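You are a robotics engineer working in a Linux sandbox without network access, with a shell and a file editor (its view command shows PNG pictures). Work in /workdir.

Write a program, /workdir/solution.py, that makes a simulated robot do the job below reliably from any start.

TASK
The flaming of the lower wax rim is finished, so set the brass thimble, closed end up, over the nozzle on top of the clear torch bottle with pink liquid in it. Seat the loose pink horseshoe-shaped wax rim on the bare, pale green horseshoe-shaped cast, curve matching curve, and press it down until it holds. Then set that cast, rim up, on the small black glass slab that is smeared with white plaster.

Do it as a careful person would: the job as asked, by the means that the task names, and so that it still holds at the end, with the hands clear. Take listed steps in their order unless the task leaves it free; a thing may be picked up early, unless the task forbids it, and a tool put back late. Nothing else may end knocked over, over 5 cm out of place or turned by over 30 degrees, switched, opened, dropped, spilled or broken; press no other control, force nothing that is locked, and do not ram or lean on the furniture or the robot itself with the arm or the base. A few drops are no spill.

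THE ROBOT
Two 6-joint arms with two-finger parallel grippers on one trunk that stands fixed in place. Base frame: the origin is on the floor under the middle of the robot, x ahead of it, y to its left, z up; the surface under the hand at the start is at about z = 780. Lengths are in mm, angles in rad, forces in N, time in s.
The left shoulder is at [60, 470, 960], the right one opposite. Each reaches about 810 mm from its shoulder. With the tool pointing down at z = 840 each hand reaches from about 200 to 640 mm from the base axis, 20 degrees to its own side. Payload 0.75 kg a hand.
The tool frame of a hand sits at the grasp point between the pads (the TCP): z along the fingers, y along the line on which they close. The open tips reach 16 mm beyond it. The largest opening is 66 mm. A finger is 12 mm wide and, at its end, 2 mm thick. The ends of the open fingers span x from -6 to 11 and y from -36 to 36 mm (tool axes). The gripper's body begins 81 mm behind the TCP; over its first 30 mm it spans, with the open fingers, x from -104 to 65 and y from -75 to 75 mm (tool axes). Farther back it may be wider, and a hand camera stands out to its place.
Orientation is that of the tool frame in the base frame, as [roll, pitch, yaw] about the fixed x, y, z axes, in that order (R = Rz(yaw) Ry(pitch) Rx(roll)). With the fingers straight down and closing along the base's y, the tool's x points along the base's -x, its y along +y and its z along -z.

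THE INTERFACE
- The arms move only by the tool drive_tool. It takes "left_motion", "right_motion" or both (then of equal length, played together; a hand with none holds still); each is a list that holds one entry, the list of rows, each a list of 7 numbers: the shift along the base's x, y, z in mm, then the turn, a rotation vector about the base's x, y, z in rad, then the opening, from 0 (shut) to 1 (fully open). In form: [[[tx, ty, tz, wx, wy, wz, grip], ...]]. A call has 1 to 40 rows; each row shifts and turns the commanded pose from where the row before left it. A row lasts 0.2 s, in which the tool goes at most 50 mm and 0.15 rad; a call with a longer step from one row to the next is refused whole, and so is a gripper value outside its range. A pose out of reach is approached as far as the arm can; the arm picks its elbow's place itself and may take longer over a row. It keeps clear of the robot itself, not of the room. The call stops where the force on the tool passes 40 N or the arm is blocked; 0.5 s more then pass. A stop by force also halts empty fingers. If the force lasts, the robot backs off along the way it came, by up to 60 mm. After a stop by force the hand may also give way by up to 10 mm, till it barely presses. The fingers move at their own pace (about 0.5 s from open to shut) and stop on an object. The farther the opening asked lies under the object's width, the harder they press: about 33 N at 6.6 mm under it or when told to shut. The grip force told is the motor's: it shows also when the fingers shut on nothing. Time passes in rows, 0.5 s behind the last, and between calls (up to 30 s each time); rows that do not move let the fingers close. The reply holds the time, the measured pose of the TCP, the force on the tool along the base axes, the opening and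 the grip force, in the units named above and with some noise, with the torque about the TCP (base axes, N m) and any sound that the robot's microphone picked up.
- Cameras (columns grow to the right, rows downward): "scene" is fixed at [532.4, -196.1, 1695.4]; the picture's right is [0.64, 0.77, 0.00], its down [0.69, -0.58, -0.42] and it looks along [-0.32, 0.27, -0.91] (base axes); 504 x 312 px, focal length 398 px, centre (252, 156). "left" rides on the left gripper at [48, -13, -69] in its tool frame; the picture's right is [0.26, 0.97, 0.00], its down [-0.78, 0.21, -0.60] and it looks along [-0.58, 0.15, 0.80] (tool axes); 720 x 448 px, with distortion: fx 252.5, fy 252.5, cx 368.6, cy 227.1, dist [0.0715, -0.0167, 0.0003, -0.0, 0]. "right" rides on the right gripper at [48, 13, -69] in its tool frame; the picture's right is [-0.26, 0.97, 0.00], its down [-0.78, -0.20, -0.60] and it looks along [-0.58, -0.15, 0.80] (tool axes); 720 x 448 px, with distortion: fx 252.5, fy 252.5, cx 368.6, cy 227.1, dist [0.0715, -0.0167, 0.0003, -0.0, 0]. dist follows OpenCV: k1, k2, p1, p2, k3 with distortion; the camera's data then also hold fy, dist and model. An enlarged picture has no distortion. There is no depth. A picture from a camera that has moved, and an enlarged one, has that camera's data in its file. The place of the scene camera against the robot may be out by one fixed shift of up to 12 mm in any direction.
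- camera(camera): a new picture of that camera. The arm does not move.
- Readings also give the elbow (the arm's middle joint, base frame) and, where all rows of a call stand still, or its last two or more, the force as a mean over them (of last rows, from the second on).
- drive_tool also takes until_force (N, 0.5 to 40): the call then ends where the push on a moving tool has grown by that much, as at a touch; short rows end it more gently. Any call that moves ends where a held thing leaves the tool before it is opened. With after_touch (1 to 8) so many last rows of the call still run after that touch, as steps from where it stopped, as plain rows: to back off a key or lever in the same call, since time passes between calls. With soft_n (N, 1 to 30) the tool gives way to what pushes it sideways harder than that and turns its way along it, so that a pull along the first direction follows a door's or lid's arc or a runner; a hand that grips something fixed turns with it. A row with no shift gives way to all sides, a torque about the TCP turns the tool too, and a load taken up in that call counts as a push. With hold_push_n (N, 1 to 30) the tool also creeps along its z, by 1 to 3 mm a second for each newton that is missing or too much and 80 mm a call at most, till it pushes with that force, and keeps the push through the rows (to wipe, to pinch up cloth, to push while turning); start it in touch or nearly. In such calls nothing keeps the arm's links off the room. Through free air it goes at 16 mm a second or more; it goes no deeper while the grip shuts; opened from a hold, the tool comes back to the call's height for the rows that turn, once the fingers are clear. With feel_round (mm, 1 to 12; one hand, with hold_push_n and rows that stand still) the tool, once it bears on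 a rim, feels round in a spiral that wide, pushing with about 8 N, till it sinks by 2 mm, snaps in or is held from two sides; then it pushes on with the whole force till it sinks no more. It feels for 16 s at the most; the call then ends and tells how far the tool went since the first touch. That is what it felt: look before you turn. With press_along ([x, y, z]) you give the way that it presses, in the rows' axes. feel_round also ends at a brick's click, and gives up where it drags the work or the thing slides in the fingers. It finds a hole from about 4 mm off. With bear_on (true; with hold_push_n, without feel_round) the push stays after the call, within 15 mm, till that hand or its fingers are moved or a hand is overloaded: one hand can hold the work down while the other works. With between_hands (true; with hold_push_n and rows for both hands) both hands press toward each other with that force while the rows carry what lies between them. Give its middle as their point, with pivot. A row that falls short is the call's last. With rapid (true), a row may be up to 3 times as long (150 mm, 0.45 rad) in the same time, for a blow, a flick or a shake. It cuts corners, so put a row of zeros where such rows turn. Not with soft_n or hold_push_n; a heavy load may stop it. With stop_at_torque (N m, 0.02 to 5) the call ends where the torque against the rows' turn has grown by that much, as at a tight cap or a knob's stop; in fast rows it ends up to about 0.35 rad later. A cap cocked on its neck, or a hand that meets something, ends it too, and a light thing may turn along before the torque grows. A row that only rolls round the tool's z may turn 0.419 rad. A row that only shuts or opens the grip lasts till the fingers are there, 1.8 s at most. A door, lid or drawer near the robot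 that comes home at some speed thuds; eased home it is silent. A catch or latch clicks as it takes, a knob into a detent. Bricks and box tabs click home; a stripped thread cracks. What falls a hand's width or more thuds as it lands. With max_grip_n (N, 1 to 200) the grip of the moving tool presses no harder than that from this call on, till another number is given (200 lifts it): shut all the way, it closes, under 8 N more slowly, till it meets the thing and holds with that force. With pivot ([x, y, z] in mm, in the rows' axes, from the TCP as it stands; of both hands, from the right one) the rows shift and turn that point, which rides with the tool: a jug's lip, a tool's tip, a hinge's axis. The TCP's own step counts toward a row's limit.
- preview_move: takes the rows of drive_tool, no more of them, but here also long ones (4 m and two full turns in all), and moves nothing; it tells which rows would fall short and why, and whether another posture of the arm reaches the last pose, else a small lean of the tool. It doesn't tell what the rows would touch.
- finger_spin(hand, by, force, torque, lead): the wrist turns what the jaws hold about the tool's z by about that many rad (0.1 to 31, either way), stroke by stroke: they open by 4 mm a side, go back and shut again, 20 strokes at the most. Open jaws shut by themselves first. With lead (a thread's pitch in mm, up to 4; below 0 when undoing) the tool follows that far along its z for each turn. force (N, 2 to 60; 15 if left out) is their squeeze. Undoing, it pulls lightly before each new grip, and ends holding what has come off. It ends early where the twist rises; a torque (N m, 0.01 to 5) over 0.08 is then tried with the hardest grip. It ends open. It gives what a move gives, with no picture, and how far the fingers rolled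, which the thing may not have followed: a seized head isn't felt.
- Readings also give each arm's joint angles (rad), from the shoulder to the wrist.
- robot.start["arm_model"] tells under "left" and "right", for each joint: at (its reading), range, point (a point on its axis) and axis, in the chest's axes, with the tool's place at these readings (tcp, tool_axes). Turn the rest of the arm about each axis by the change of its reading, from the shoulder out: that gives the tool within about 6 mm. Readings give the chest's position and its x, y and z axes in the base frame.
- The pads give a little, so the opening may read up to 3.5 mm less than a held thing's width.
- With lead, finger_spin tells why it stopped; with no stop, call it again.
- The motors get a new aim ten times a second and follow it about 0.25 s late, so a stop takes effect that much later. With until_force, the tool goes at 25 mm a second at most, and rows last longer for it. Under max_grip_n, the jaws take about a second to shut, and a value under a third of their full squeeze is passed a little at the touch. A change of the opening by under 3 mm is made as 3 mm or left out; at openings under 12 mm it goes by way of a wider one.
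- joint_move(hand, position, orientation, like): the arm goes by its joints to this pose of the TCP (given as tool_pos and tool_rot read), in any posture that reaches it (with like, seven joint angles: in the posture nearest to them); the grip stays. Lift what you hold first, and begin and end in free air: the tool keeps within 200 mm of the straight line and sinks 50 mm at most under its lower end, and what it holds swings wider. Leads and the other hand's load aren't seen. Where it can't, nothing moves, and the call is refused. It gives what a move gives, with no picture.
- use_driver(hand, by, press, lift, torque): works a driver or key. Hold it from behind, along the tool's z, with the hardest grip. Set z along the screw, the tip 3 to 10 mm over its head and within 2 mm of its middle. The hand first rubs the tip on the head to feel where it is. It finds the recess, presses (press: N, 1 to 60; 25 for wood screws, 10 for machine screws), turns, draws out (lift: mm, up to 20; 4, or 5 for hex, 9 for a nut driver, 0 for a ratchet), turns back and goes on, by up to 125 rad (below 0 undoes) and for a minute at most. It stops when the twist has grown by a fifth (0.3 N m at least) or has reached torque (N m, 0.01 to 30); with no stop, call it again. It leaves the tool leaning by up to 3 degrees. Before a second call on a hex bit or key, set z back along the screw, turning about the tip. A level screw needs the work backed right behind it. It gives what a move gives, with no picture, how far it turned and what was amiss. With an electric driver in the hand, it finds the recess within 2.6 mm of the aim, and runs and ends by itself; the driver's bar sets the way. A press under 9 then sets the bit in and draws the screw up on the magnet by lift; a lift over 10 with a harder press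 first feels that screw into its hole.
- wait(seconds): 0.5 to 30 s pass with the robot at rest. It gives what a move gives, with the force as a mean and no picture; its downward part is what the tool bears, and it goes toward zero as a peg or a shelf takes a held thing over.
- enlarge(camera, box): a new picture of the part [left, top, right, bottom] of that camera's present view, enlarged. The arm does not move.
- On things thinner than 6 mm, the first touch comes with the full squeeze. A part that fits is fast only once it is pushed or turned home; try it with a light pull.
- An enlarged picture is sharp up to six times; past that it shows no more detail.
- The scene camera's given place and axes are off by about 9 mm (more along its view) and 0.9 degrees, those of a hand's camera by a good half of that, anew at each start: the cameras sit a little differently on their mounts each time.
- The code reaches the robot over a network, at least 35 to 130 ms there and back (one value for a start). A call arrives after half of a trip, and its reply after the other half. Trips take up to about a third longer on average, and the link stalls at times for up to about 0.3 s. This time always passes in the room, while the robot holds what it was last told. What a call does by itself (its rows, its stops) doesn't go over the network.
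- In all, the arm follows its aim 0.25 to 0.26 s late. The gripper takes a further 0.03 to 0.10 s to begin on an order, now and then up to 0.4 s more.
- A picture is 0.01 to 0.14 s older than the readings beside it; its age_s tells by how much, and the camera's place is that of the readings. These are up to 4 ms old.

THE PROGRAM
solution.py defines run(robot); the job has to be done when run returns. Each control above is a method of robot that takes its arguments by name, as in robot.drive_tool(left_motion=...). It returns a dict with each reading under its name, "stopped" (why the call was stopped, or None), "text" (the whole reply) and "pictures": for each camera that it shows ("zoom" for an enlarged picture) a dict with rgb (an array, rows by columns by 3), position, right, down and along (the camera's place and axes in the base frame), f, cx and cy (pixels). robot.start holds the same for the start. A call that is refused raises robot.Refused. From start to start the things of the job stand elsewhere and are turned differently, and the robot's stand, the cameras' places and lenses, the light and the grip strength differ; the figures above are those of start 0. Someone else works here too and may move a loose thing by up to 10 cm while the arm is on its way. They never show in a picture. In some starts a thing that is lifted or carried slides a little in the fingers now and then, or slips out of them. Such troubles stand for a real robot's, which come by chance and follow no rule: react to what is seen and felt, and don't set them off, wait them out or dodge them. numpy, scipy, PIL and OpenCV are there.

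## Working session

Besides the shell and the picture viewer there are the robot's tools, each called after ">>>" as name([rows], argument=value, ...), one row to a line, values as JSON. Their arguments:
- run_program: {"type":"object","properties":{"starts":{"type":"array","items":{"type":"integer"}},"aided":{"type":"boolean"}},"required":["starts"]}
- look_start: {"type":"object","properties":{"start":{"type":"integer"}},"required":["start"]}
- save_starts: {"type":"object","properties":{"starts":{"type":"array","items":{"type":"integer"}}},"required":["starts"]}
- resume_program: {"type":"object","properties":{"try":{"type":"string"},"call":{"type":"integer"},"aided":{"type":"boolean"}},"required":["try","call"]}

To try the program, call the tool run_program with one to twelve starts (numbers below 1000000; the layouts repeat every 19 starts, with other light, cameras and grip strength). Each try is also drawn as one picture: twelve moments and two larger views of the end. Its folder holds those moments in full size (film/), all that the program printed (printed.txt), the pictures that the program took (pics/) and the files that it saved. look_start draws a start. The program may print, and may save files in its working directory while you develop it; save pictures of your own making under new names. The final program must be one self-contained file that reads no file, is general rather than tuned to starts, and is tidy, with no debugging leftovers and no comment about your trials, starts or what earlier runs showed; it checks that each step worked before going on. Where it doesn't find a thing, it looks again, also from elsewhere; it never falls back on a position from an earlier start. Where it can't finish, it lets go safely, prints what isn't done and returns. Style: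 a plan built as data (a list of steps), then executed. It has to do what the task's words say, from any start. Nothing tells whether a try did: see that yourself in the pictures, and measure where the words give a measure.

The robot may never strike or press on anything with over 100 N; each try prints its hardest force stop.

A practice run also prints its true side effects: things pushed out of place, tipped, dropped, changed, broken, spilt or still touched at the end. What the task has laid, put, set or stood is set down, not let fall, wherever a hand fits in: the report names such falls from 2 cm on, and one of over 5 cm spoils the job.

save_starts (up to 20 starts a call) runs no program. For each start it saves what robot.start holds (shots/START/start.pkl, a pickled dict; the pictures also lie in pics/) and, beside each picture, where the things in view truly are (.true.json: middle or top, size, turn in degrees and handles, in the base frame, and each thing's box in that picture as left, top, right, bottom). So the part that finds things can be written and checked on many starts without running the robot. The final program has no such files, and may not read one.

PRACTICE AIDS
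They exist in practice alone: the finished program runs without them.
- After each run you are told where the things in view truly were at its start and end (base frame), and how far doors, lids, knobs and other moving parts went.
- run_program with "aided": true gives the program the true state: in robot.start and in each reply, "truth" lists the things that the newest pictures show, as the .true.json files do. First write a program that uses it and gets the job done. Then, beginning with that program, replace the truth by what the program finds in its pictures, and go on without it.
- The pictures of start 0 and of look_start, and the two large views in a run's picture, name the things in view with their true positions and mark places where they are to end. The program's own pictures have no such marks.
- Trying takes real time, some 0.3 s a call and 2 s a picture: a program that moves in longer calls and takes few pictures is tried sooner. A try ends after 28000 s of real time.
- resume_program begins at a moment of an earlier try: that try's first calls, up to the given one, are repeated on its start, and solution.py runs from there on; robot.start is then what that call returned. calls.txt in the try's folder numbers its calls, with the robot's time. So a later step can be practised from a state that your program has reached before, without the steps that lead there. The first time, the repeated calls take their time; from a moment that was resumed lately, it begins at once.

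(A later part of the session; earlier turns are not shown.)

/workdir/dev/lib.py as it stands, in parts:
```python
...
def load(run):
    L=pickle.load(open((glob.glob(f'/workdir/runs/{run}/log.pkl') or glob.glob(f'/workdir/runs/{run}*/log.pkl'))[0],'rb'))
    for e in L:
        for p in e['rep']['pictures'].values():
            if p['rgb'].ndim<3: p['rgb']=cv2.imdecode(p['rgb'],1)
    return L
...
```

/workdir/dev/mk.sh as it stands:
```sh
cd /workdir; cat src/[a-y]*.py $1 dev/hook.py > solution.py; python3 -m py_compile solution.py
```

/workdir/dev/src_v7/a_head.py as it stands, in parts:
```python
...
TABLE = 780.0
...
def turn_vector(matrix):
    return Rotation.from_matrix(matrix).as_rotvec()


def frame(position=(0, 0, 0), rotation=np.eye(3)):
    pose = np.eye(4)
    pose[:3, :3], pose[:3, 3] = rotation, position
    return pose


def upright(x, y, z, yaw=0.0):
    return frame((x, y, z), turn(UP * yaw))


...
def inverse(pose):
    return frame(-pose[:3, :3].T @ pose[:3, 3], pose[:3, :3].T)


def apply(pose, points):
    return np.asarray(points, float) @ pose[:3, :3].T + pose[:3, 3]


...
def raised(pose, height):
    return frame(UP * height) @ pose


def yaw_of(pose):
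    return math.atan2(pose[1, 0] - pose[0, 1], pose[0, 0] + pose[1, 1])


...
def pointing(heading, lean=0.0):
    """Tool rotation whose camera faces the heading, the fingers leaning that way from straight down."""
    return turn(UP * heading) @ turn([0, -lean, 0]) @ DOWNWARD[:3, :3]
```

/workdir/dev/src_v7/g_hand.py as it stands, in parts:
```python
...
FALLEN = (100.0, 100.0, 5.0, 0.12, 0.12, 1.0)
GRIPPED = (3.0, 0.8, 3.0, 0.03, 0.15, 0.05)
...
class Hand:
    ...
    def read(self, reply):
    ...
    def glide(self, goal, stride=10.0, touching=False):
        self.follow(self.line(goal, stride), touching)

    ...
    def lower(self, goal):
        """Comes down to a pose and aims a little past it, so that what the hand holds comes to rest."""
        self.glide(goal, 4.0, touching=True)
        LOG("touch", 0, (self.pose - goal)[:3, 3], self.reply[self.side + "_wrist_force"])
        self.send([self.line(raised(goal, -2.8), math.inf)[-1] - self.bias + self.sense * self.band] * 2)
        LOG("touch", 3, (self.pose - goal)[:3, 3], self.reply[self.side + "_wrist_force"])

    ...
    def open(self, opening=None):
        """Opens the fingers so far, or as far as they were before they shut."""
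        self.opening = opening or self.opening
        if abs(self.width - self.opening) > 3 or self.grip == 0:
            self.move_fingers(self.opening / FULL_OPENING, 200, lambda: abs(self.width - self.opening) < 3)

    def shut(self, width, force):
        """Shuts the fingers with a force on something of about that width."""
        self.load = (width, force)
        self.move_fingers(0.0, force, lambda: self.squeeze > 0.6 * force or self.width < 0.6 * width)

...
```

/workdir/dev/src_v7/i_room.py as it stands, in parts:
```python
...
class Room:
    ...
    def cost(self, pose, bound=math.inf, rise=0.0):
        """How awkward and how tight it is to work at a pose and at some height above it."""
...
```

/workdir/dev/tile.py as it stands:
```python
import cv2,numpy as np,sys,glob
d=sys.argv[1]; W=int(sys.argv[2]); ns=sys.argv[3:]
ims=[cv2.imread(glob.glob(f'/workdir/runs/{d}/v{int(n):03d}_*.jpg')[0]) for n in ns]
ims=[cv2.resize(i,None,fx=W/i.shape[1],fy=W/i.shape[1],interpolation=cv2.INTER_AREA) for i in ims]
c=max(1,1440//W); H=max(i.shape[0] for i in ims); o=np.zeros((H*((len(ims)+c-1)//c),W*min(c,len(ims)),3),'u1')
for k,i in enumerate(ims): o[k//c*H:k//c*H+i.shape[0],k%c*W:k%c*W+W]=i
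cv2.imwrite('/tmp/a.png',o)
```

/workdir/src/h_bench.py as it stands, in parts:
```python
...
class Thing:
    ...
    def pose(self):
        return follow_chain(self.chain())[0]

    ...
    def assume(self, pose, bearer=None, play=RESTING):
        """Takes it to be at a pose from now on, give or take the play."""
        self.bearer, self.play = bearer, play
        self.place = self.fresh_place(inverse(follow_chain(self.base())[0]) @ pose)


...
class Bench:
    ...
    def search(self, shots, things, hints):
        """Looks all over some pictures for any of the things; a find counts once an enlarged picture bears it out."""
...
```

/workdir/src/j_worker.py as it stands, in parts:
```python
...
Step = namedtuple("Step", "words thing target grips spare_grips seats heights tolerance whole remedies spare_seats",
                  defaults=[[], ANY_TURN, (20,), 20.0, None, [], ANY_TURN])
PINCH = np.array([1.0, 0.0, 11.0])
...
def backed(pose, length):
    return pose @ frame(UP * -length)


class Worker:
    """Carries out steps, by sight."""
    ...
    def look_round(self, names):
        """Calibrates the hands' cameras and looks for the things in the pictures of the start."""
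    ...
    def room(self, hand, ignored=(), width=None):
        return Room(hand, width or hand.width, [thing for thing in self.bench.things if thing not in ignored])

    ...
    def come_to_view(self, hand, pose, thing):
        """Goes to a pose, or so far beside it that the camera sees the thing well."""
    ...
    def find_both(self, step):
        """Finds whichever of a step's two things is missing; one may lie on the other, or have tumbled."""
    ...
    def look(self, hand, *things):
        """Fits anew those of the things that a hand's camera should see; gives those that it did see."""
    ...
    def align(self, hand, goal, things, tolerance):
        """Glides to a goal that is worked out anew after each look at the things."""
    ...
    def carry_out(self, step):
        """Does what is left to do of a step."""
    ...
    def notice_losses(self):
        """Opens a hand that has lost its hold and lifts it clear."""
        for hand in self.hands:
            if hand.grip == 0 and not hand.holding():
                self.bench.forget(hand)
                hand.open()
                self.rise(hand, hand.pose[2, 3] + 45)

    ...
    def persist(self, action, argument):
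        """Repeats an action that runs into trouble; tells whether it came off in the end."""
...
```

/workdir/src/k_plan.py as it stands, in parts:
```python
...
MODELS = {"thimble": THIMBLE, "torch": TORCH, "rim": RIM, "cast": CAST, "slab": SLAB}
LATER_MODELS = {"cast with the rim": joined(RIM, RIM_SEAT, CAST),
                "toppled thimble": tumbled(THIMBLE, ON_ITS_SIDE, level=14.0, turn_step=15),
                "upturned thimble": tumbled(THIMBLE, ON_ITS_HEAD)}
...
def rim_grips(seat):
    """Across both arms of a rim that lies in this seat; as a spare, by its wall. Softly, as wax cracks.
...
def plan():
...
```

View /workdir/runs/037_start153/film.png

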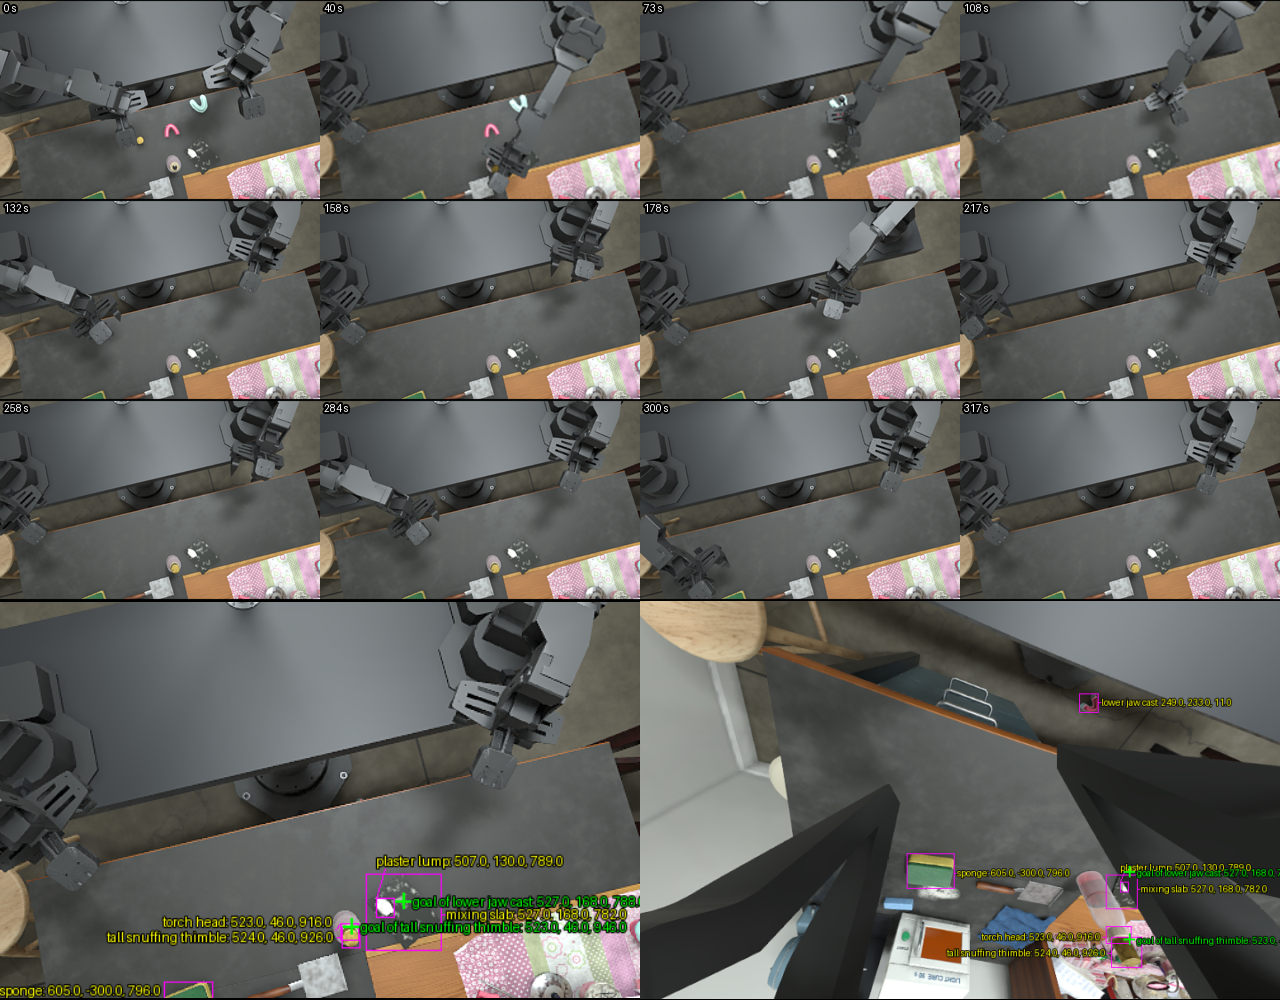

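```bash
cd /workdir && python3 - <<'E'
import pickle, numpy as np
np.set_printoptions(precision=2, suppress=True, linewidth=200)
L=pickle.load(open('runs/037_start153/log.pkl','rb'))
for i in (72,73,75):
    e=L[i]; print(i,e['f'],{k:v for k,v in e['k'].items() if 'motion' not in k})
    for k,v in e['k'].items():
        if 'motion' in k: print(np.array(v[0]))
    print(e['rep']['text'][:900])
E
ls runs/037_start153/film runs/037_start153/pics | head -60
```

```text
72 drive_tool {'max_grip_n': 13}
[[ 1.51 -4.56  8.05 -0.02 -0.01 -0.    0.  ]
 [ 0.    0.    0.    0.    0.    0.    0.  ]
 [ 0.    0.    0.    0.    0.    0.    0.  ]
 [ 0.    0.    0.    0.    0.    0.    0.  ]]
clock: 101.4
left_tool_pos: [307.5, 206.9, 816.9]
left_tool_rot: [-3.106, 0.183, -2.932]
left_wrist_force: [0.4, -1.6, -0.3]
left_mean force: [0.05, 0.34, -0.15]
left_torque: [0.4, 0.16, 0.01]
left_grip_width: 53.4
left_finger_force: 12.4
left_joint angles: [0.897, 0.26, 0.0, 2.14, -0.248, 0.642, 1.295]
left_elbow: [144.0, 365.0, 1234.9]
right_tool_pos: [231.3, -318.4, 1058.8]
right_tool_rot: [3.077, 0.038, -2.602]
right_wrist_force: [7.3, 8.0, 6.2]
right_mean force: [8.36, 7.96, 6.2]
right_torque: [-0.19, 0.26, -0.02]
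right_grip_width: 66.0
right_finger_force: 0.0
right_joint angles: [0.674, -0.463, 0.0, 2.023, 0.059, 1.536, 0.131]
right_elbow: [-3.2, -519.9, 1255.2]
left joints allow a turn about the tool's z of: [4.363, -1.745]
chest position: [0.1, -0.2, 960.1]
chest axes: [[1.0, 0.0, 0.0], [0.0, 1.0, 0.0001], [0.0, -0.0001, 1.0]]
73 drive_tool {}
[[ 2.99 -3.96 16.02 -0.02 -0.01 -0.    0.  ]
 [-0.12  0.12  8.4  -0.   -0.   -0.    0.  ]
 [-0.13  0.12  8.4  -0.   -0.   -0.    0.  ]]
clock: 102.7
left_tool_pos: [307.1, 205.9, 840.7]
left_tool_rot: [-3.098, 0.185, -2.936]
left_wrist_force: [-1.0, 0.3, -12.4]
left_torque: [-0.29, -0.23, -0.07]
left_grip_width: 53.4
left_finger_force: 12.4
left_joint angles: [0.899, 0.199, 0.0, 2.126, -0.223, 0.707, 1.262]
left_elbow: [133.0, 378.1, 1241.9]
right_tool_pos: [231.3, -318.4, 1058.8]
right_tool_rot: [3.077, 0.038, -2.602]
right_wrist_force: [8.5, 8.3, 6.3]
right_torque: [-0.24, 0.26, 0.02]
right_grip_width: 66.0
right_finger_force: 0.0
right_joint angles: [0.674, -0.463, 0.0, 2.023, 0.059, 1.536, 0.131]
right_elbow: [-3.2, -519.9, 1255.2]
left joints allow a turn about the tool's z of: [4.189, -1.745]
chest position: [0.1, -0.1, 960.1]
chest axes: [[1.0, 0.0, 0.0], [0.0, 1.0, 0.0], [0.0, 0.0, 1.0]]
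75 drive_tool {}
[[  0.02  -0.54   9.51  -0.    -0.    -0.     0.  ]
 [ -0.4    0.31  20.19  -0.     0.    -0.     0.  ]
 [ -0.62   0.44  10.09  -0.     0.    -0.     0.  ]
 [  1.04   1.94 -14.32   0.03   0.03  -0.     0.  ]
 [  6.47  -2.9    0.07   0.     0.    -0.02   0.  ]
 [ 10.63  -4.44   0.06   0.     0.    -0.04   0.  ]
 [ 14.52  -5.44  -0.03   0.     0.    -0.05   0.  ]
 [ 17.99  -5.77  -0.17   0.     0.    -0.06   0.  ]
 [ 20.84  -5.41  -0.32   0.     0.    -0.07   0.  ]
 [ 22.89  -4.42  -0.43   0.     0.    -0.07   0.  ]
 [ 23.99  -2.97  -0.46   0.    -0.    -0.08   0.  ]
 [ 24.04  -1.28  -0.4   -0.    -0.01  -0.08   0.  ]
 [ 23.04   0.38  -0.26  -0.    -0.01  -0.08   0.  ]
 [ 21.05   1.74  -0.1   -0.    -0.01  -0.07   0.  ]
 [ 18.23   2.62   0.05  -0.    -0.01  -0.06   0.  ]
 [ 14.76   2.9    0.15  -0.    -0.01  -0.05   0.  ]
 [ 10.83   2.6    0.18  -0.    -0.01  -0.04   0.  ]
 [  6.6    1.78   0.14  -0.    -0.01  -0.02   0.  ]
 [  2.22   0.63   0.05  -0.    -0.    -0.01   0.  ]
 [ -2.22   1.35 -10.5    0.     0.01   0.     0.  ]
 [ -0.18   0.22 -12.55   0.    -0.     0.     0.  ]
 [ -0.21   0.18  -6.28   0.    -0.     0.     0.  ]]
clock: 105.8
left_tool_pos: [314.8, 202.3, 879.4]
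left_tool_rot: [-3.103, 0.183, -2.963]
left_wrist_force: [0.1, 1.5, 0.0]
left_torque: [0.09, 0.12, 0.02]
left_grip_width: 22.5
left_finger_force: 0.0
left_joint angles: [0.885, 0.136, 0.0, 2.053, -0.188, 0.84, 1.176]
left_elbow: [123.0, 393.1, 1249.1]
right_tool_pos: [231.1, -318.3, 1058.7]
right_tool_rot: [3.077, 0.038, -2.602]
right_wrist_force: [0.8, -1.2, 0.8]
right_torque: [-0.02, 0.13, 0.02]
right_grip_width: 66.0
right_finger_force: 0.0
right_joint angles: [0.674, -0.463, 0.0, 2.025, 0.059, 1.534, 0.133]
right_elbow: [-3.2, -519.9, 1255.2]
left joints allow a turn about the tool's z of: [4.189, -1.745]
chest position: [0.1, -0.1, 960.1]
chest axes: [[1.0, 0.0, 0.0], [0.0, 1.0, 0.0], [0.0, 0.0, 1.0]]
heard: thud
stopped in row 5 (left hand): the held thing left the tool; the commanded pose is now the measured one
runs/037_start153/film:
00_0s.png
01_40s.png
02_73s.png
03_108s.png
04_132s.png
05_158s.png
06_178s.png
07_217s.png
08_258s.png
09_284s.png
10_300s.png
11_317s.png

runs/037_start153/pics:
000_left.json
000_left.png
000_right.json
000_right.png
000_scene.json
000_scene.png
001_zoom.json
001_zoom.png
002_zoom.json
002_zoom.png
003_zoom.json
003_zoom.png
004_zoom.json
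004_zoom.png
006_zoom.json
006_zoom.png
011_zoom.json
011_zoom.png
013_zoom.json
013_zoom.png
015_zoom.json
015_zoom.png
019_zoom.json
019_zoom.png
022_zoom.json
022_zoom.png
024_zoom.json
024_zoom.png
026_zoom.json
026_zoom.png
028_zoom.json
028_zoom.png
030_zoom.json
030_zoom.png
033_zoom.json
033_zoom.png
036_zoom.json
036_zoom.png
040_zoom.json
040_zoom.png
043_zoom.json
043_zoom.png
045_zoom.json
045_zoom.png
047_zoom.json
```

```bash
cd /workdir && grep -v "follow\|candidate" runs/037_start149/dev.txt | awk -F'[][]' '$2>=42 && $2<=75' | cut -c1-230; cat runs/037_start149/printed.txt
```

```text
[42] accept v038 rim left merit 0.99 con 0.00 ag 0.99 len 414 sur 0.56 at [349.7 -30.5 790.3] yaw -90.0 tilt 0.0
[42] align [ 0.2 -2.1  1.5  0.1 -0.2  0.1]
[44] accept v039 rim left merit 0.99 con 0.00 ag 0.99 len 391 sur 1.14 at [350.  -30.8 790.3] yaw -90.0 tilt 0.0
[44] align [-2.6  0.7  1.1 -0.  -0.   0. ]
[46] accept v040 rim left merit 0.99 con 0.00 ag 0.99 len 392 sur 0.48 at [350.  -30.8 790.3] yaw -90.0 tilt 0.0
[46] align [-0.2 -0.1 -0.3 -0.   0.2  0.1]
[47] width 51.90 11.60
[49] accept v041 rim left merit 1.00 con 0.00 ag 1.00 len 318 sur 0.59 at [351.1 -30.7 809.4] yaw -89.9 tilt 0.8 rel [15.3  0.4 23.5] miss [-0.4  0.4 -0.3  0.7 -0.1  0.1]
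[49] view cast [ 42.4 -42.4   0. ] 428.97 429.97
[49] route left 0 1.02 18.88 22.21
[51] accept v042 rim left merit 0.70 con 0.80 ag 0.70 len 335 sur 41.75 at [344.6  72.3 834.4] yaw -65.7 tilt 31.7 rel [-1.4  0.6 32.1] miss [-0.2 18.5 -3.1 31.7 -0.2  1. ]
[51] accept v043 cast left merit 0.98 con 0.00 ag 0.98 len 412 sur 1.34 at [290.1 111.7 790.6] yaw -67.0 tilt 0.1
[52] STOP stopped in row 6 (left hand): the held thing left the tool; the commanded pose is now the measured one [302.1 110.1 851. ]
[52] TROUBLE stopped in row 6 (left hand): the held thing left the tool; the commanded pose is now the measured one
[58] accept v044 rim scene merit 0.72 con 0.89 ag 0.72 len 386 sur 1.20 at [324.3  86.5 792.4] yaw -30.3 tilt 7.0
[58] reject v045 rim left merit 0.35 con 0.00 ag 0.35 len 397
[58] reject v046 rim right merit 0.15 con 0.05 ag 0.15 len 474
[58] grasp inf None
[58] grasp inf None
[58] TROUBLE no hand can take the rim to the bench
[62] reject v047 rim scene merit 0.67 con 0.00 ag 0.67 len 391
[63] accept v048 rim scene merit 0.70 con 0.90 ag 0.70 len 386 sur 1.06 at [324.2  86.7 792.3] yaw -29.9 tilt 6.1
[63] reject v049 rim left merit 0.33 con 0.46 ag 0.33 len 385
[63] reject v050 rim right merit 0.14 con 0.04 ag 0.14 len 493
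[63] grasp inf None
[63] grasp inf None
[63] TROUBLE no hand can take the rim to the bench
[67] reject v051 rim scene merit 0.64 con 0.00 ag 0.64 len 382
[68] reject v052 rim scene merit 0.64 con 0.90 ag 0.64 len 387
[73] accept v053 rim scene merit 0.88 con 0.00 ag 0.88 len 386 sur 1.56 at [324.1  86.  791.6] yaw -31.2 tilt 10.2
[73] reject v054 rim left merit 0.33 con 0.00 ag 0.33 len 468
[73] reject v055 rim right merit 0.25 con 0.02 ag 0.25 len 482
[73] grasp inf None
[73] grasp inf None
[73] TROUBLE no hand can take the rim to the bench
the thimble is not where it was
stopped in row 6 (left hand): the held thing left the tool; the commanded pose is now the measured one
no hand can take the rim to the bench
no hand can take the rim to the bench
no hand can take the rim to the bench
no hand can take the rim to the bench
no hand can take the rim to the bench
no hand can take the rim to the bench
Not done: seat the rim on the cast and press it until it holds
Not done: set the cast on the slab
```

```bash
cd /workdir && grep -v "follow\|candidate" runs/037_start148/dev.txt | awk -F'[][]' '$2>=14 && $2<=60' | cut -c1-200; cat runs/037_start148/printed.txt
```

```text
[14] accept v020 thimble right merit 1.00 con 0.00 ag 1.00 len 188 sur 1.61 at [312.5 -91.4 797.1] yaw 4.7 tilt 0.0
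[14] ends False 0.35
[14] grasp 0.13 ('right', 66.0, array([  6. ,  12.7, -55.2]))
[14] view thimble [0. 0. 0.] 195.67 226.22
[14] route right 0 23.06 49.75 48.06
[16] accept v021 thimble right merit 0.99 con 0.00 ag 0.99 len 187 sur 1.19 at [312.3 -91.7 797.1] yaw 4.7 tilt 0.1
[18] accept v022 thimble right merit 1.00 con 0.00 ag 1.00 len 190 sur 1.11 at [312.8 -91.1 797.1] yaw 4.7 tilt 0.1
[18] align [-0.8  2.   0.8  0.2  0.  -0.1]
[20] accept v023 thimble right merit 1.00 con 0.00 ag 1.00 len 192 sur 0.59 at [313.  -90.9 797.1] yaw 4.1 tilt 0.1
[20] align [0.1 0.9 0.3 0.3 0.  0.4]
[21] width 28.60 23.00
[23] accept v024 thimble right merit 1.00 con 0.00 ag 1.00 len 117 sur 0.26 at [312.6 -90.8 820.4] yaw 5.1 tilt 0.4 rel [ 6.5 -0.  25.1] miss [ 0.  -0.1  0.3  0.6 -0.3 -0. ]
[23] view torch [0. 0. 0.] 952.13 1066.76
[23] route right 989.27 0.40 23.25 25.00
[25] accept v025 thimble right merit 1.00 con 0.00 ag 1.00 len 115 sur 4.39 at [428.3 -65.  974.7] yaw -8.2 tilt 1.1 rel [ 6.7  0.1 25.2] miss [-0.2 -0.2  0.1  1.5 -0.9 -0. ]
[25] accept v026 torch right merit 0.97 con 0.00 ag 0.97 len 877 sur 1.46 at [427.7 -68.  842.7] yaw 6.0 tilt 0.3
[27] accept v027 thimble right merit 1.00 con 0.00 ag 1.00 len 117 sur 2.72 at [425.8 -69.1 959. ] yaw -9.1 tilt 1.1 rel [ 6.8  0.1 25.1] miss [-0.3 -0.2  0.2  2.2 -1.5  0. ]
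[27] accept v028 torch right merit 0.98 con 0.00 ag 0.98 len 739 sur 0.89 at [427.9 -67.8 842.8] yaw 6.1 tilt 0.3
[27] align [-3.1 -0.1 -4.9 -0.1  0.7 -0.1]
[29] accept v029 thimble right merit 1.00 con 0.00 ag 1.00 len 117 sur 1.65 at [427.4 -68.4 963.3] yaw -9.1 tilt 0.9 rel [ 6.9  0.2 25.1] miss [-0.3 -0.3  0.2  2.6 -1.7  0. ]
[29] accept v030 torch right merit 0.98 con 0.00 ag 0.98 len 781 sur 0.86 at [427.8 -67.9 842.8] yaw 5.8 tilt 0.3
[29] align [-0.4  0.2 -0.9 -0.1  0.6  0.1]
[31] accept v031 thimble right merit 0.96 con 0.00 ag 0.96 len 114 sur 4.22 at [427.2 -68.6 946.9] yaw -8.9 tilt 2.6 rel [ 6.9  0.2 24.6] miss [-0.5 -0.4  0.6  4.1 -3.   0.2]
[31] accept v032 torch right merit 0.98 con 0.00 ag 0.98 len 700 sur 0.51 at [427.8 -67.8 842.8] yaw 5.8 tilt 0.3
[31] align [-0.2  0.3  1.6 -0.3  1.8  0.3]
[32] touch 0 [-0.2 -0.6  4.4] [-7.7, -7.3, 4.5]
[33] touch 3 [0.7 0.5 4.3] [2.5, 3.0, 11.6]
[34] accept v033 thimble right merit 0.92 con 0.00 ag 0.92 len 114 sur 3.26 at [427.3 -67.9 930.1] yaw -9.2 tilt 3.7 rel [ 7.   0.2 24.2] miss [-0.6 -0.5  1.   5.6 -4.4  0.2]
[34] accept v034 torch right merit 0.99 con 0.00 ag 0.99 len 643 sur 4.80 at [428.4 -67.  842.8] yaw 6.1 tilt 0.4
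[34] rel [ 0.1  0.   3.8  2.8 -2.2 -0.3]
[35] TROUBLE the thimble did not come to rest on the torch
[35] view torch [0. 0. 0.] 932.33 1144.93
[35] route right 0 3.45 14.97 25.71
[37] accept v035 thimble right merit 1.00 con 0.00 ag 1.00 len 115 sur 2.38 at [428.  -67.1 977.2] yaw -23.7 tilt 1.8 rel [ 7.   0.2 23.7] miss [-0.6 -0.7  1.5  6.7 -5.5  0.3]
[37] accept v036 torch right merit 0.97 con 0.00 ag 0.97 len 826 sur 0.47 at [428.3 -67.1 842.8] yaw 6.0 tilt 0.4
[39] accept v037 thimble right merit 1.00 con 0.00 ag 1.00 len 113 sur 2.34 at [427.6 -66.8 964.8] yaw -23.9 tilt 2.4 rel [ 7.   0.3 23.2] miss [-0.8 -0.8  2.   8.  -6.6  0.4]
[39] accept v038 torch right merit 0.98 con 0.00 ag 0.98 len 743 sur 1.02 at [428.4 -66.9 842.8] yaw 6.0 tilt 0.4
[39] align [-0.4 -0.7  0.6 -0.5  1.8  0.2]
[41] accept v039 thimble right merit 0.99 con 0.00 ag 0.99 len 115 sur 1.97 at [427.  -66.5 946. ] yaw -23.9 tilt 1.8 rel [ 7.1  0.3 22.7] miss [-0.9 -1.   2.4  9.  -7.7  0.5]
[41] accept v040 torch right merit 1.00 con 0.00 ag 1.00 len 646 sur 0.67 at [428.3 -67.1 842.8] yaw 6.0 tilt 0.4
[41] align [-0.3 -1.   1.  -0.5  1.4  0.2]
[42] touch 0 [1.  0.6 7.8] [0.9, 2.9, 11.2]
[43] touch 3 [1.5 0.7 5.9] [7.1, 7.8, 14.8]
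[44] accept v041 thimble right merit 0.95 con 0.00 ag 0.95 len 112 sur 3.97 at [430.7 -65.9 929.3] yaw -24.0 tilt 1.2 rel [ 6.5  0.1 24.4] miss [-0.2 -0.2  0.9  7.2 -5.9  0.4]
[44] accept v042 torch right merit 0.99 con 0.00 ag 0.99 len 629 sur 8.00 at [431.  -65.9 842.9] yaw 7.0 tilt 0.3
[44] rel [-0.6  0.2  3.6  0.2  0.5 -1.1]
[45] TROUBLE the thimble did not come to rest on the torch
[45] view bench [0. 0. 0.] 0 1.00
[45] route right 996.84 7.00 17.07 32.00
[48] accept v043 thimble right merit 1.00 con 0.00 ag 1.00 len 115 sur 8.04 at [ 344.8 -162.2  828.6] yaw 135.1 tilt 3.9 rel [ 5.6  0.  27. ] miss [ 0.6  1.1 -2.5  3.7 -1.9 -0.2]
[50] accept v044 thimble right merit 1.00 con 0.00 ag 1.00 len 120 sur 1.08 at [ 342.9 -159.4  818.2] yaw 134.6 tilt 1.1 rel [ 5.5 -0.  27.6] miss [ 0.7  1.3 -3.1  3.1 -1.3 -0.2]
[50] align [ 2.1  1.2  1.1  0.4 -1.  -0.5]
[52] accept v045 thimble right merit 1.00 con 0.00 ag 1.00 len 118 sur 0.79 at [ 343.7 -160.2  817.7] yaw 135.0 tilt 0.7 rel [ 5.4 -0.  28. ] miss [ 0.8  1.3 -3.5  2.7 -0.9 -0.3]
[52] align [ 1.4  0.2  0.6  0.1 -0.6  0. ]
[53] touch 0 [1.2 2.5 3.2] [-9.6, -11.1, 8.1]
[54] touch 3 [2.2 2.9 2.9] [-9.4, -10.6, 12.2]
[55] accept v046 thimble right merit 0.99 con 0.00 ag 0.99 len 118 sur 2.79 at [ 347.7 -157.1  800.3] yaw 134.6 tilt 1.2 rel [ 5.3  0.  27.6] miss [ 0.8  1.4 -3.1  4.2 -1.9 -0.6]
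[55] rel [ 0.4 -3.7  3.3  0.8 -0.9 -0.4]
[58] accept v047 thimble right merit 0.98 con 0.00 ag 0.98 len 191 sur 1.04 at [ 346.9 -156.4  798.1] yaw 134.8 tilt 0.5 rel [ 347.  -156.3    1.6] miss [ 0.7 -0.3 -1.8 -1.3  1.   0.2]
[58] rel [ 347.  -156.3    1.6   -0.4   -0.5  134.1]
[58] TROUBLE the thimble has to be taken anew
[58] grasp 0.15 ('right', 66.0, array([ 14.4,   0.2, -55.1]))
[58] view thimble [0. 0. 0.] 194.74 217.80
[58] route right 0 7.76 35.65 48.03
the thimble is not where it was
the thimble did not come to rest on the torch
the thimble did not come to rest on the torch
the thimble has to be taken anew
stopped in row 10 (left hand): the held thing left the tool; the commanded pose is now the measured one
stopped in row 5 (left hand): the held thing left the tool; the commanded pose is now the measured one
stopped in row 5 (left hand): the held thing left the tool; the commanded pose is now the measured one
```

```bash
cd /workdir && cat dev/carry.py; for r in 034 035 037; do python3 dev/carry.py $r | cut -c1-250; done
```

```text
import sys,glob,re
for d in sorted(sum([glob.glob(f'/workdir/runs/{r}_*') for r in sys.argv[1:]],[])):
    L=open(d+'/dev.txt').read().split('\n'); o=[]; held=None
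    for i,l in enumerate(L):
        m=re.match(r'\[\d+\] view (\w+)',l)
        if m and m[1] in('slab','bench') or m and m[1]=='cast' and 'with' not in l:
            r=[x for x in L[i:i+8] if '] route' in x]
            if r: o.append(m[1]+':'+r[-1].split()[3].split('.')[0])
        if 'STOP' in l: o.append('STOP'+l[l.rfind('['):])
    print(d.split('/')[-1],int(d.split('start')[-1])%19,*o)
034_start126 12 cast:925 STOP[384.9  66.4 907.2]
034_start127 13 cast:0 slab:868
034_start131 17 cast:874 slab:892
034_start134 1 cast:877 slab:868
034_start136 3 cast:903 slab:868
034_start140 7 bench:852 cast:883 slab:868
034_start145 12 cast:926 slab:867
034_start146 13 cast:0 slab:867
034_start155 3 cast:904 slab:868
034_start159 7 bench:857 cast:0 slab:867
034_start164 12 cast:925 slab:869
034_start174 3 cast:878 slab:867
035_start128 14 cast:844 slab:0
035_start129 15 cast:865 slab:864
035_start130 16 cast:846 slab:863
035_start132 18 cast:869 slab:863
035_start133 0 cast:864 slab:881
035_start135 2 cast:867 slab:863
035_start137 4 cast:0 slab:884
035_start138 5 cast:866 slab:863
035_start139 6 cast:864 slab:862 STOP[441.9  96.9 858.9] slab:862
035_start141 8 cast:864 slab:861
035_start142 9 cast:864 STOP[330.2 264.4 841.9] slab:862
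035_start183 12 cast:884 slab:863
037_start143 10 cast:866 slab:862
037_start144 11 cast:862 slab:862
037_start147 14 cast:863 slab:863
037_start148 15 bench:996 cast:848 slab:864 STOP[426.4  87.1 856.4] slab:866 STOP[377.8 157.7 862.5] slab:864 STOP[339.  169.2 859.2] slab:861
037_start149 16 cast:0 STOP[302.1 110.1 851. ]
037_start150 17 cast:863 slab:883
037_start151 18 cast:865 slab:863
037_start152 0 cast:864 slab:883
037_start153 1 cast:867 slab:881 STOP[314.8 202.3 879.4]
037_start154 2 cast:864 slab:864
037_start178 7 bench:0 cast:870 slab:882
037_start202 12 cast:866 slab:864
```

```bash
cd /workdir && python3 - <<'E'
import pickle, numpy as np
np.set_printoptions(precision=2, suppress=True, linewidth=200)
L=pickle.load(open('runs/037_start149/log.pkl','rb'))
for i in (47,48,50,52):
    e=L[i]; print(i,e['f'],e['rep']['left_grip_width'],e['rep']['left_finger_force'],e['rep']['clock'])
    for k,v in e['k'].items():
        if 'motion' in k and i==52: print(np.array(v[0]))
E
python3 dev/tile.py 037_start149 420 41 42 44 45 53 54
```

```text
47 drive_tool 51.9 11.6 73.4
48 drive_tool 51.9 10.6 74.6
50 drive_tool 52.2 10.7 77.4
52 drive_tool 24.0 0.0 80.3
[[-7.26  6.26 -2.15 -0.03  0.08 -0.01  0.  ]
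 [-6.71  6.42 -1.92 -0.03  0.07 -0.01  0.  ]
 [-6.76  6.4  -1.9  -0.03  0.07 -0.01  0.  ]
 [-6.8   6.38 -1.87 -0.03  0.07 -0.01  0.  ]
 [-7.99  7.89 -1.79 -0.02  0.08 -0.01  0.  ]
 [-6.95  6.26 -1.73 -0.03  0.08 -0.01  0.  ]
 [-6.94  6.24 -1.67 -0.03  0.08 -0.01  0.  ]]
```

View /tmp/a.png

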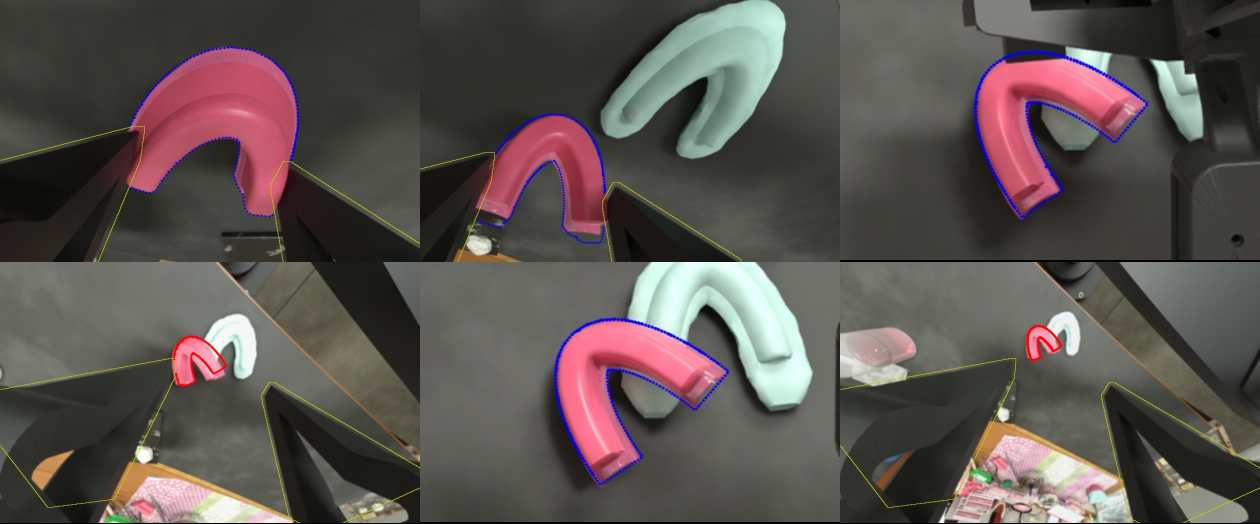

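```bash
cd /workdir && cat > dev/slips.py <<'E'
import sys,glob,re,math
import numpy as np
np.set_printoptions(precision=0,suppress=True)
for d in sorted(glob.glob('/workdir/runs/0*_start*')):
    if len(sys.argv)>1 and d.split('/')[-1][:3] not in sys.argv[1:]: continue
    try: L=open(d+'/dev.txt').read().split('\n')
    except: continue
    for i,l in enumerate(L):
        if 'STOP' in l and 'left the tool' in l:
            p=np.array(l[l.rfind('[')+1:-1].split(),float)
            def acc(x):
                m=re.search(r'accept v\d+ (.*?) (left|right|scene) merit.* at \[(.*?)\] yaw (\S+) tilt (\S+)( rel)?',x)
                return m and (m[1],np.array(m[3].split(),float),float(m[4]),float(m[5]),bool(m[6]))
            b=[a for a in map(acc,L[:i]) if a and a[4]]
            if not b: continue
            b=b[-1]
            n=[a for a in map(acc,L[i:]) if a and b[0].split()[-1] in a[0]]
            print(d.split('/')[-1],b[0],'|',l.split()[5],'tcp',p,'last',b[1],round(b[2]),'->',(n[0][0],n[0][1],round(n[0][2]),round(n[0][3]),'d',round(np.linalg.norm((n[0][1]-p)[:2])), 'dir',round(math.degrees(math.atan2(*(n[0][1]-p)[1::-1]))-b[2])%360) if n else None, 'FAIL' if 'Not done' in open(d+'/printed.txt').read() else '')
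E
python3 dev/slips.py | sed 's/array//g' | cut -c1-200
```

```text
017_start5 rim | 7 tcp [298. 159. 858.] last [347.  73. 811.] -90 -> ('rim', ([345., 114., 788.]), -104, 1, 'd', 65, 'dir', 46) 
017_start5 rim | 13 tcp [307. 300. 863.] last [344. 114. 812.] -104 -> ('rim', ([356., 253., 790.]), -97, 1, 'd', 68, 'dir', 60) 
017_start5 rim | 3 tcp [358. 250. 832.] last [344. 114. 812.] -104 -> ('rim', ([356., 251., 788.]), -96, 0, 'd', 3, 'dir', 257) 
019_start0 rim | 16 tcp [296.  68. 854.] last [346.  26. 808.] -90 -> ('rim', ([319.,  78., 790.]), -41, 0, 'd', 25, 'dir', 113) FAIL
019_start0 rim | 13 tcp [322.  82. 888.] last [344.  44. 812.] -88 -> ('rim', ([342.,  86., 790.]), -52, 0, 'd', 21, 'dir', 99) FAIL
020_start0 rim | 13 tcp [321.  79. 882.] last [345.  27. 809.] -88 -> ('rim', ([359.,  74., 791.]), -60, 1, 'd', 39, 'dir', 82) FAIL
020_start0 rim | 3 tcp [287. 147. 846.] last [285. 150. 804.] -18 -> None FAIL
020_start16 cast with the rim | 8 tcp [310. 100. 867.] last [292. 112. 817.] -66 -> None FAIL
020_start2 rim | 5 tcp [345.  24. 849.] last [343.  20. 810.] -90 -> ('rim', ([356.,  21., 791.]), -88, 2, 'd', 12, 'dir', 73) 
020_start21 thimble | 3 tcp [343.  23. 830.] last [ 347. -142.  926.] -59 -> ('thimble', ([ 351., -137.,  922.]), -3, 1, 'd', 160, 'dir', 331) 
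023_start0 cast with the rim | 5 tcp [317. 135. 864.] last [296. 146. 815.] -15 -> ('cast with the rim', ([332., 157., 790.]), -17, 1, 'd', 26, 'dir', 71) 
024_start18 thimble | 1 tcp [351.  29. 836.] last [ 447. -188.  926.] -170 -> ('thimble', ([ 445., -188.,  926.]), -169, 1, 'd', 237, 'dir', 103) 
024_start2 thimble | 8 tcp [446.  26. 995.] last [439.   2. 816.] -6 -> None FAIL
024_start25 rim | 2 tcp [362. 163. 827.] last [367. 166. 826.] 141 -> ('rim', ([353., 150., 804.]), 149, 17, 'd', 16, 'dir', 93) 
024_start26 thimble | 3 tcp [386.  66. 820.] last [397. -27. 926.] -43 -> ('thimble', ([400., -33., 926.]), -44, 3, 'd', 100, 'dir', 321) 
024_start5 cast with the rim | 9 tcp [404. 138. 857.] last [285. 271. 814.] -82 -> ('cast with the rim', ([400., 202., 790.]), -76, 1, 'd', 64, 'dir', 176) 
025_start18 thimble | 4 tcp [358.  29. 818.] last [ 444. -188.  926.] -170 -> ('thimble', ([ 444., -188.,  926.]), -170, 0, 'd', 234, 'dir', 101) 
025_start21 cast with the rim | 4 tcp [329. 260. 867.] last [332. 249. 815.] 34 -> ('cast with the rim', ([313., 281., 791.]), 33, 2, 'd', 26, 'dir', 92) 
025_start5 cast with the rim | 14 tcp [450.  79. 847.] last [285. 268. 815.] -82 -> ('cast with the rim', ([464., 107., 796.]), -94, 1, 'd', 31, 'dir', 145) 
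028_start123 cast with the rim | 5 tcp [336. 261. 862.] last [344. 255. 814.] -28 -> ('cast with the rim', ([364., 295., 790.]), -24, 0, 'd', 44, 'dir', 78) 
029_start117 rim | 2 tcp [340.  75. 800.] last [330.  58. 790.] -90 -> ('rim', ([372.,  63., 790.]), -60, 1, 'd', 34, 'dir', 69) 
029_start117 rim | 2 tcp [342.  73. 800.] last [330.  62. 790.] -90 -> ('rim', ([391.,  61., 790.]), -144, 1, 'd', 50, 'dir', 76) 
029_start122 rim | 2 tcp [332. 270. 802.] last [329. 259. 790.] -90 -> ('rim', ([364., 260., 790.]), -104, 0, 'd', 34, 'dir', 73) 
030_start124 rim | 6 tcp [328.  88. 851.] last [324.  61. 812.] -76 -> ('rim', ([348.,  80., 790.]), -72, 1, 'd', 22, 'dir', 53) 
031_start116 rim | 5 tcp [323. 102. 849.] last [346. 113. 817.] -170 -> ('rim', ([344.,  80., 789.]), -177, 1, 'd', 30, 'dir', 126) 
031_start124 rim | 2 tcp [317.  60. 830.] last [342.  46. 790.] 124 -> ('rim', ([332.,  46., 788.]), 120, 1, 'd', 20, 'dir', 193) 
031_start124 rim | 4 tcp [306.  92. 855.] last [330.  97. 814.] 44 -> ('rim', ([314., 105., 789.]), 60, 1, 'd', 16, 'dir', 16) 
031_start124 rim | 3 tcp [307. 130. 835.] last [330.  97. 814.] 44 -> ('rim', ([311., 108., 788.]), 59, 3, 'd', 22, 'dir', 235) 
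033_start116 rim | 4 tcp [334. 151. 800.] last [331. 147. 789.] -88 -> ('rim', ([371., 149., 789.]), -76, 2, 'd', 38, 'dir', 86) 
033_start117 rim | 3 tcp [374.  71. 828.] last [330.  58. 790.] -88 -> ('rim', ([384.,  62., 790.]), -85, 1, 'd', 13, 'dir', 47) 
033_start117 rim | 4 tcp [344.  72. 801.] last [330.  58. 790.] -91 -> ('rim', ([330.,  59., 790.]), -91, 0, 'd', 19, 'dir', 315) 
034_start126 rim | 17 tcp [385.  66. 907.] last [342.  19. 810.] -89 -> ('rim', ([342.,  -6., 790.]), 171, 3, 'd', 84, 'dir', 328) FAIL
035_start139 cast with the rim | 16 tcp [442.  97. 859.] last [365. 163. 814.] 142 -> ('cast with the rim', ([413.,  64., 790.]), -141, 1, 'd', 44, 'dir', 88) 
035_start142 rim | 3 tcp [330. 264. 842.] last [334. 253. 804.] -33 -> ('cast with the rim', ([351., 272., 791.]), -32, 1, 'd', 22, 'dir', 53) 
037_start148 cast with the rim | 10 tcp [426.  87. 856.] last [376. 218. 816.] 69 -> ('cast with the rim', ([372., 172., 792.]), 71, 2, 'd', 101, 'dir', 54) 
037_start148 cast with the rim | 5 tcp [378. 158. 862.] last [373. 171. 818.] 70 -> ('cast with the rim', ([335., 184., 789.]), 78, 1, 'd', 50, 'dir', 78) 
037_start148 cast with the rim | 5 tcp [339. 169. 859.] last [334. 183. 817.] 78 -> ('cast with the rim', ([292., 196., 788.]), 76, 1, 'd', 54, 'dir', 72) 
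037_start149 rim | 6 tcp [302. 110. 851.] last [345.  72. 834.] -66 -> ('rim', ([324.,  86., 792.]), -30, 7, 'd', 32, 'dir', 19) FAIL
037_start153 cast with the rim | 5 tcp [315. 202. 879.] last [317. 218. 815.] 103 -> None FAIL
```

```bash
cd /workdir && cat dev/squirt3.py; ls dev; cat dev/sub.py
```

```text
# dev only: which holds across the rim let it slide out as the fingers shut
def run(robot):
    steps, w = plan(), Worker(robot, {**MODELS, **LATER_MODELS})
    w.look_round(MODELS); rim = w.things['rim']; hand = w.hands[0]
    def home(_):
        w.notice_losses(); w.find_both(steps[1])
        st = Step('x', 'rim', 'bench', sum(rim_grips(np.eye(4)), []), seats=[upright(0, 0, 0, -math.pi / 2)])
        taken = np.vstack([apply(o.pose, o.bulk) for o in w.bench.things if o.place and o is not rim])
        spots = [frame((x, y, 0)) for x in (330, 350) for y in range(-20, 261, 20)]
        s = max(spots, key=lambda s: min(np.linalg.norm((taken - s[:3, 3] - d)[:, :2], axis=1).min() for d in ([0, 0, 0], [40, 0, 0])))
        w.carry_out(st._replace(seats=[s @ st.seats[0]]))
    w.persist(home, None)
    rng = np.random.default_rng(int(abs(robot.start['left_tool_pos'][2] * 10))); tally = {}
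    for lean, y, z in CASES * 8:
        g = rim_grips(np.eye(4))[0][0]; grasp = frame((0, y + rng.uniform(-1.5, 1.5), z), pointing(math.pi / 2, lean)) @ frame(-PINCH)
        if not rim.place or w.room(hand, [rim]).cost(rim.pose @ grasp, rise=40.) == math.inf: print(lean, y, 'n/a'); continue
        try:
            w.come_to_view(hand, backed(rim.pose @ grasp, 70.), rim); w.look(hand, rim); before = rim.pose
            w.take(hand, rim, g, grasp); wd, sq = hand.width, hand.squeeze; w.look(hand, rim)
            rim.assume(upright(*rim.pose[:2, 3], TABLE, yaw_of(rim.pose)), play=FALLEN); hand.open(); hand.glide(backed(hand.pose, 55.)); w.look(hand, rim)
            tally.setdefault((lean, y, z), []).append(f'{round(difference(inverse(before) @ rim.pose)[1])}/{wd:.0f}')
        except Trouble as t:
            tally.setdefault((lean, y, z), []).append('X' if 'missed' in str(t) else str(t)); w.persist(home, None)
    for k, v in tally.items(): print('T', k, *v)
CASES = [(0.7, 10, 18), (0.7, 15, 18), (0.7, 15, 15), (0.7, 10, 15)]
_t.py
a1.py
a2.py
a3.py
a4.py
a6.py
a7.py
a8.py
a9.py
again.py
again2.py
ba.py
bundle.pkl
bundle.py
carry.py
carve.py
drop.py
e3.py
e4.py
e5.py
e6.py
e7.py
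e8.py
errfit.py
exp2_head.py
exp_head.py
faces.py
faces2.py
fault.py
fing.png
fit_cast.png
fit_rim.png
fitfinger.py
fitshape.py
from.sh
grip.py
hook.py
kin.py
lay.py
lib.py
m.png
m2.png
mk.sh
mont.py
plate.py
probe.py
rel.py
replay.py
seqs.pkl
shapes.pkl
sheet.py
sheet0.png
sheet1.png
show.sh
slab.npy
slips.py
squirt.py
squirt2.py
squirt3.py
src_v1
src_v2
src_v3
src_v4
src_v5
src_v6
src_v7
stiff.py
stiff2.py
stiff3.py
stiff4.py
stiff5.py
stiff6.py
sub.py
sum.py
t0.py
t_det.py
t_fing.py
t_fing2.py
t_fing3.py
t_fing4.py
t_fing5.py
t_fing6.py
t_fing7.py
t_gap.py
t_kin.py
t_lay.py
t_look.py
t_mc.py
t_near.py
t_r12.py
t_route.py
t_top.py
t_wall.py
tile.py
tips.py
truth.py
v1.py
v2.py
v3.py
v4.py
walls.py
def sub(f,a,b):
    f='/workdir/src/'+f; s=open(f).read(); assert s.count(a)==1,(f,a,s.count(a)); open(f,'w').write(s.replace(a,b))
def between(f,a,b,new):
    f='/workdir/src/'+f; s=open(f).read(); i=s.index(a); j=s.index(b,i) if b else len(s); open(f,'w').write(s[:i]+new+s[j:])
```

```bash
cd /workdir && cp -r src dev/src_v8 && cat > dev/widths.py <<'E'

# dev only: the rim's width and creep at different holds
def run(robot):
    steps, w = plan(), Worker(robot, {**MODELS, **LATER_MODELS})
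    w.look_round(MODELS); rim = w.things['rim']; hand = w.hands[0]
    def home(_):
        w.notice_losses(); w.find_both(steps[1])
        st = Step('x', 'rim', 'bench', sum(rim_grips(np.eye(4)), []), seats=[upright(0, 0, 0, -math.pi / 2)])
        taken = np.vstack([apply(o.pose, o.bulk) for o in w.bench.things if o.place and o is not rim])
        spots = [frame((x, y, 0)) for x in (330, 350) for y in range(-20, 261, 20)]
        s = max(spots, key=lambda s: min(np.linalg.norm((taken - s[:3, 3] - d)[:, :2], axis=1).min() for d in ([0, 0, 0], [40, 0, 0])))
        w.carry_out(st._replace(seats=[s @ st.seats[0]]))
    w.persist(home, None)
    for y, z in CASES:
        g = rim_grips(np.eye(4))[0][0]; grasp = frame((0, y, z), pointing(math.pi / 2, 0.1)) @ frame(-PINCH)
        if not rim.place or w.room(hand, [rim]).cost(rim.pose @ grasp, rise=40.) == math.inf: print(y, z, 'n/a'); continue
        try:
            w.come_to_view(hand, backed(rim.pose @ grasp, 55.), rim); w.look(hand, rim)
            w.align(hand, lambda: backed(rim.pose @ grasp, 25.0), [rim], 2.0)
            w.align(hand, lambda: rim.pose @ grasp, [rim], 1.0)
            at = apply(inverse(rim.pose) @ hand.pose, PINCH); before = rim.pose
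            hand.shut(g.width, g.force); wd, sq = hand.width, hand.squeeze
            rim.assume(rim.pose, hand, (3, 2, 3, .03, .15, .05)); w.look(hand, rim); a = inverse(rim.pose) @ hand.pose
            down = hand.pose; hand.glide(raised(down, 12.)); hand.read(robot.wait(seconds=10))
            rim.assume(rim.pose, hand, GRIPPED); w.look(hand, rim); b = inverse(rim.pose) @ hand.pose
            print('W', y, z, at, wd, sq, hand.width, 'shut', apply(a, PINCH) - at, 'creep', np.round(apply(b, PINCH) - apply(a, PINCH), 2).tolist(), turn_vector(b[:3, :3] @ a[:3, :3].T) * 57)
            hand.lower(down)
            rim.assume(upright(*rim.pose[:2, 3], TABLE, yaw_of(rim.pose)), play=FALLEN); hand.open(); hand.glide(backed(hand.pose, 55.)); w.look(hand, rim)
        except Trouble as t:
            print('W', y, z, t); w.persist(home, None)
CASES = [(y, z) for z in (13, 15.5, 18, 20.5) for y in (6, 10, 14, 17, 20, 24)]
E
bash dev/mk.sh dev/widths.py
```

```text
(no output)
```

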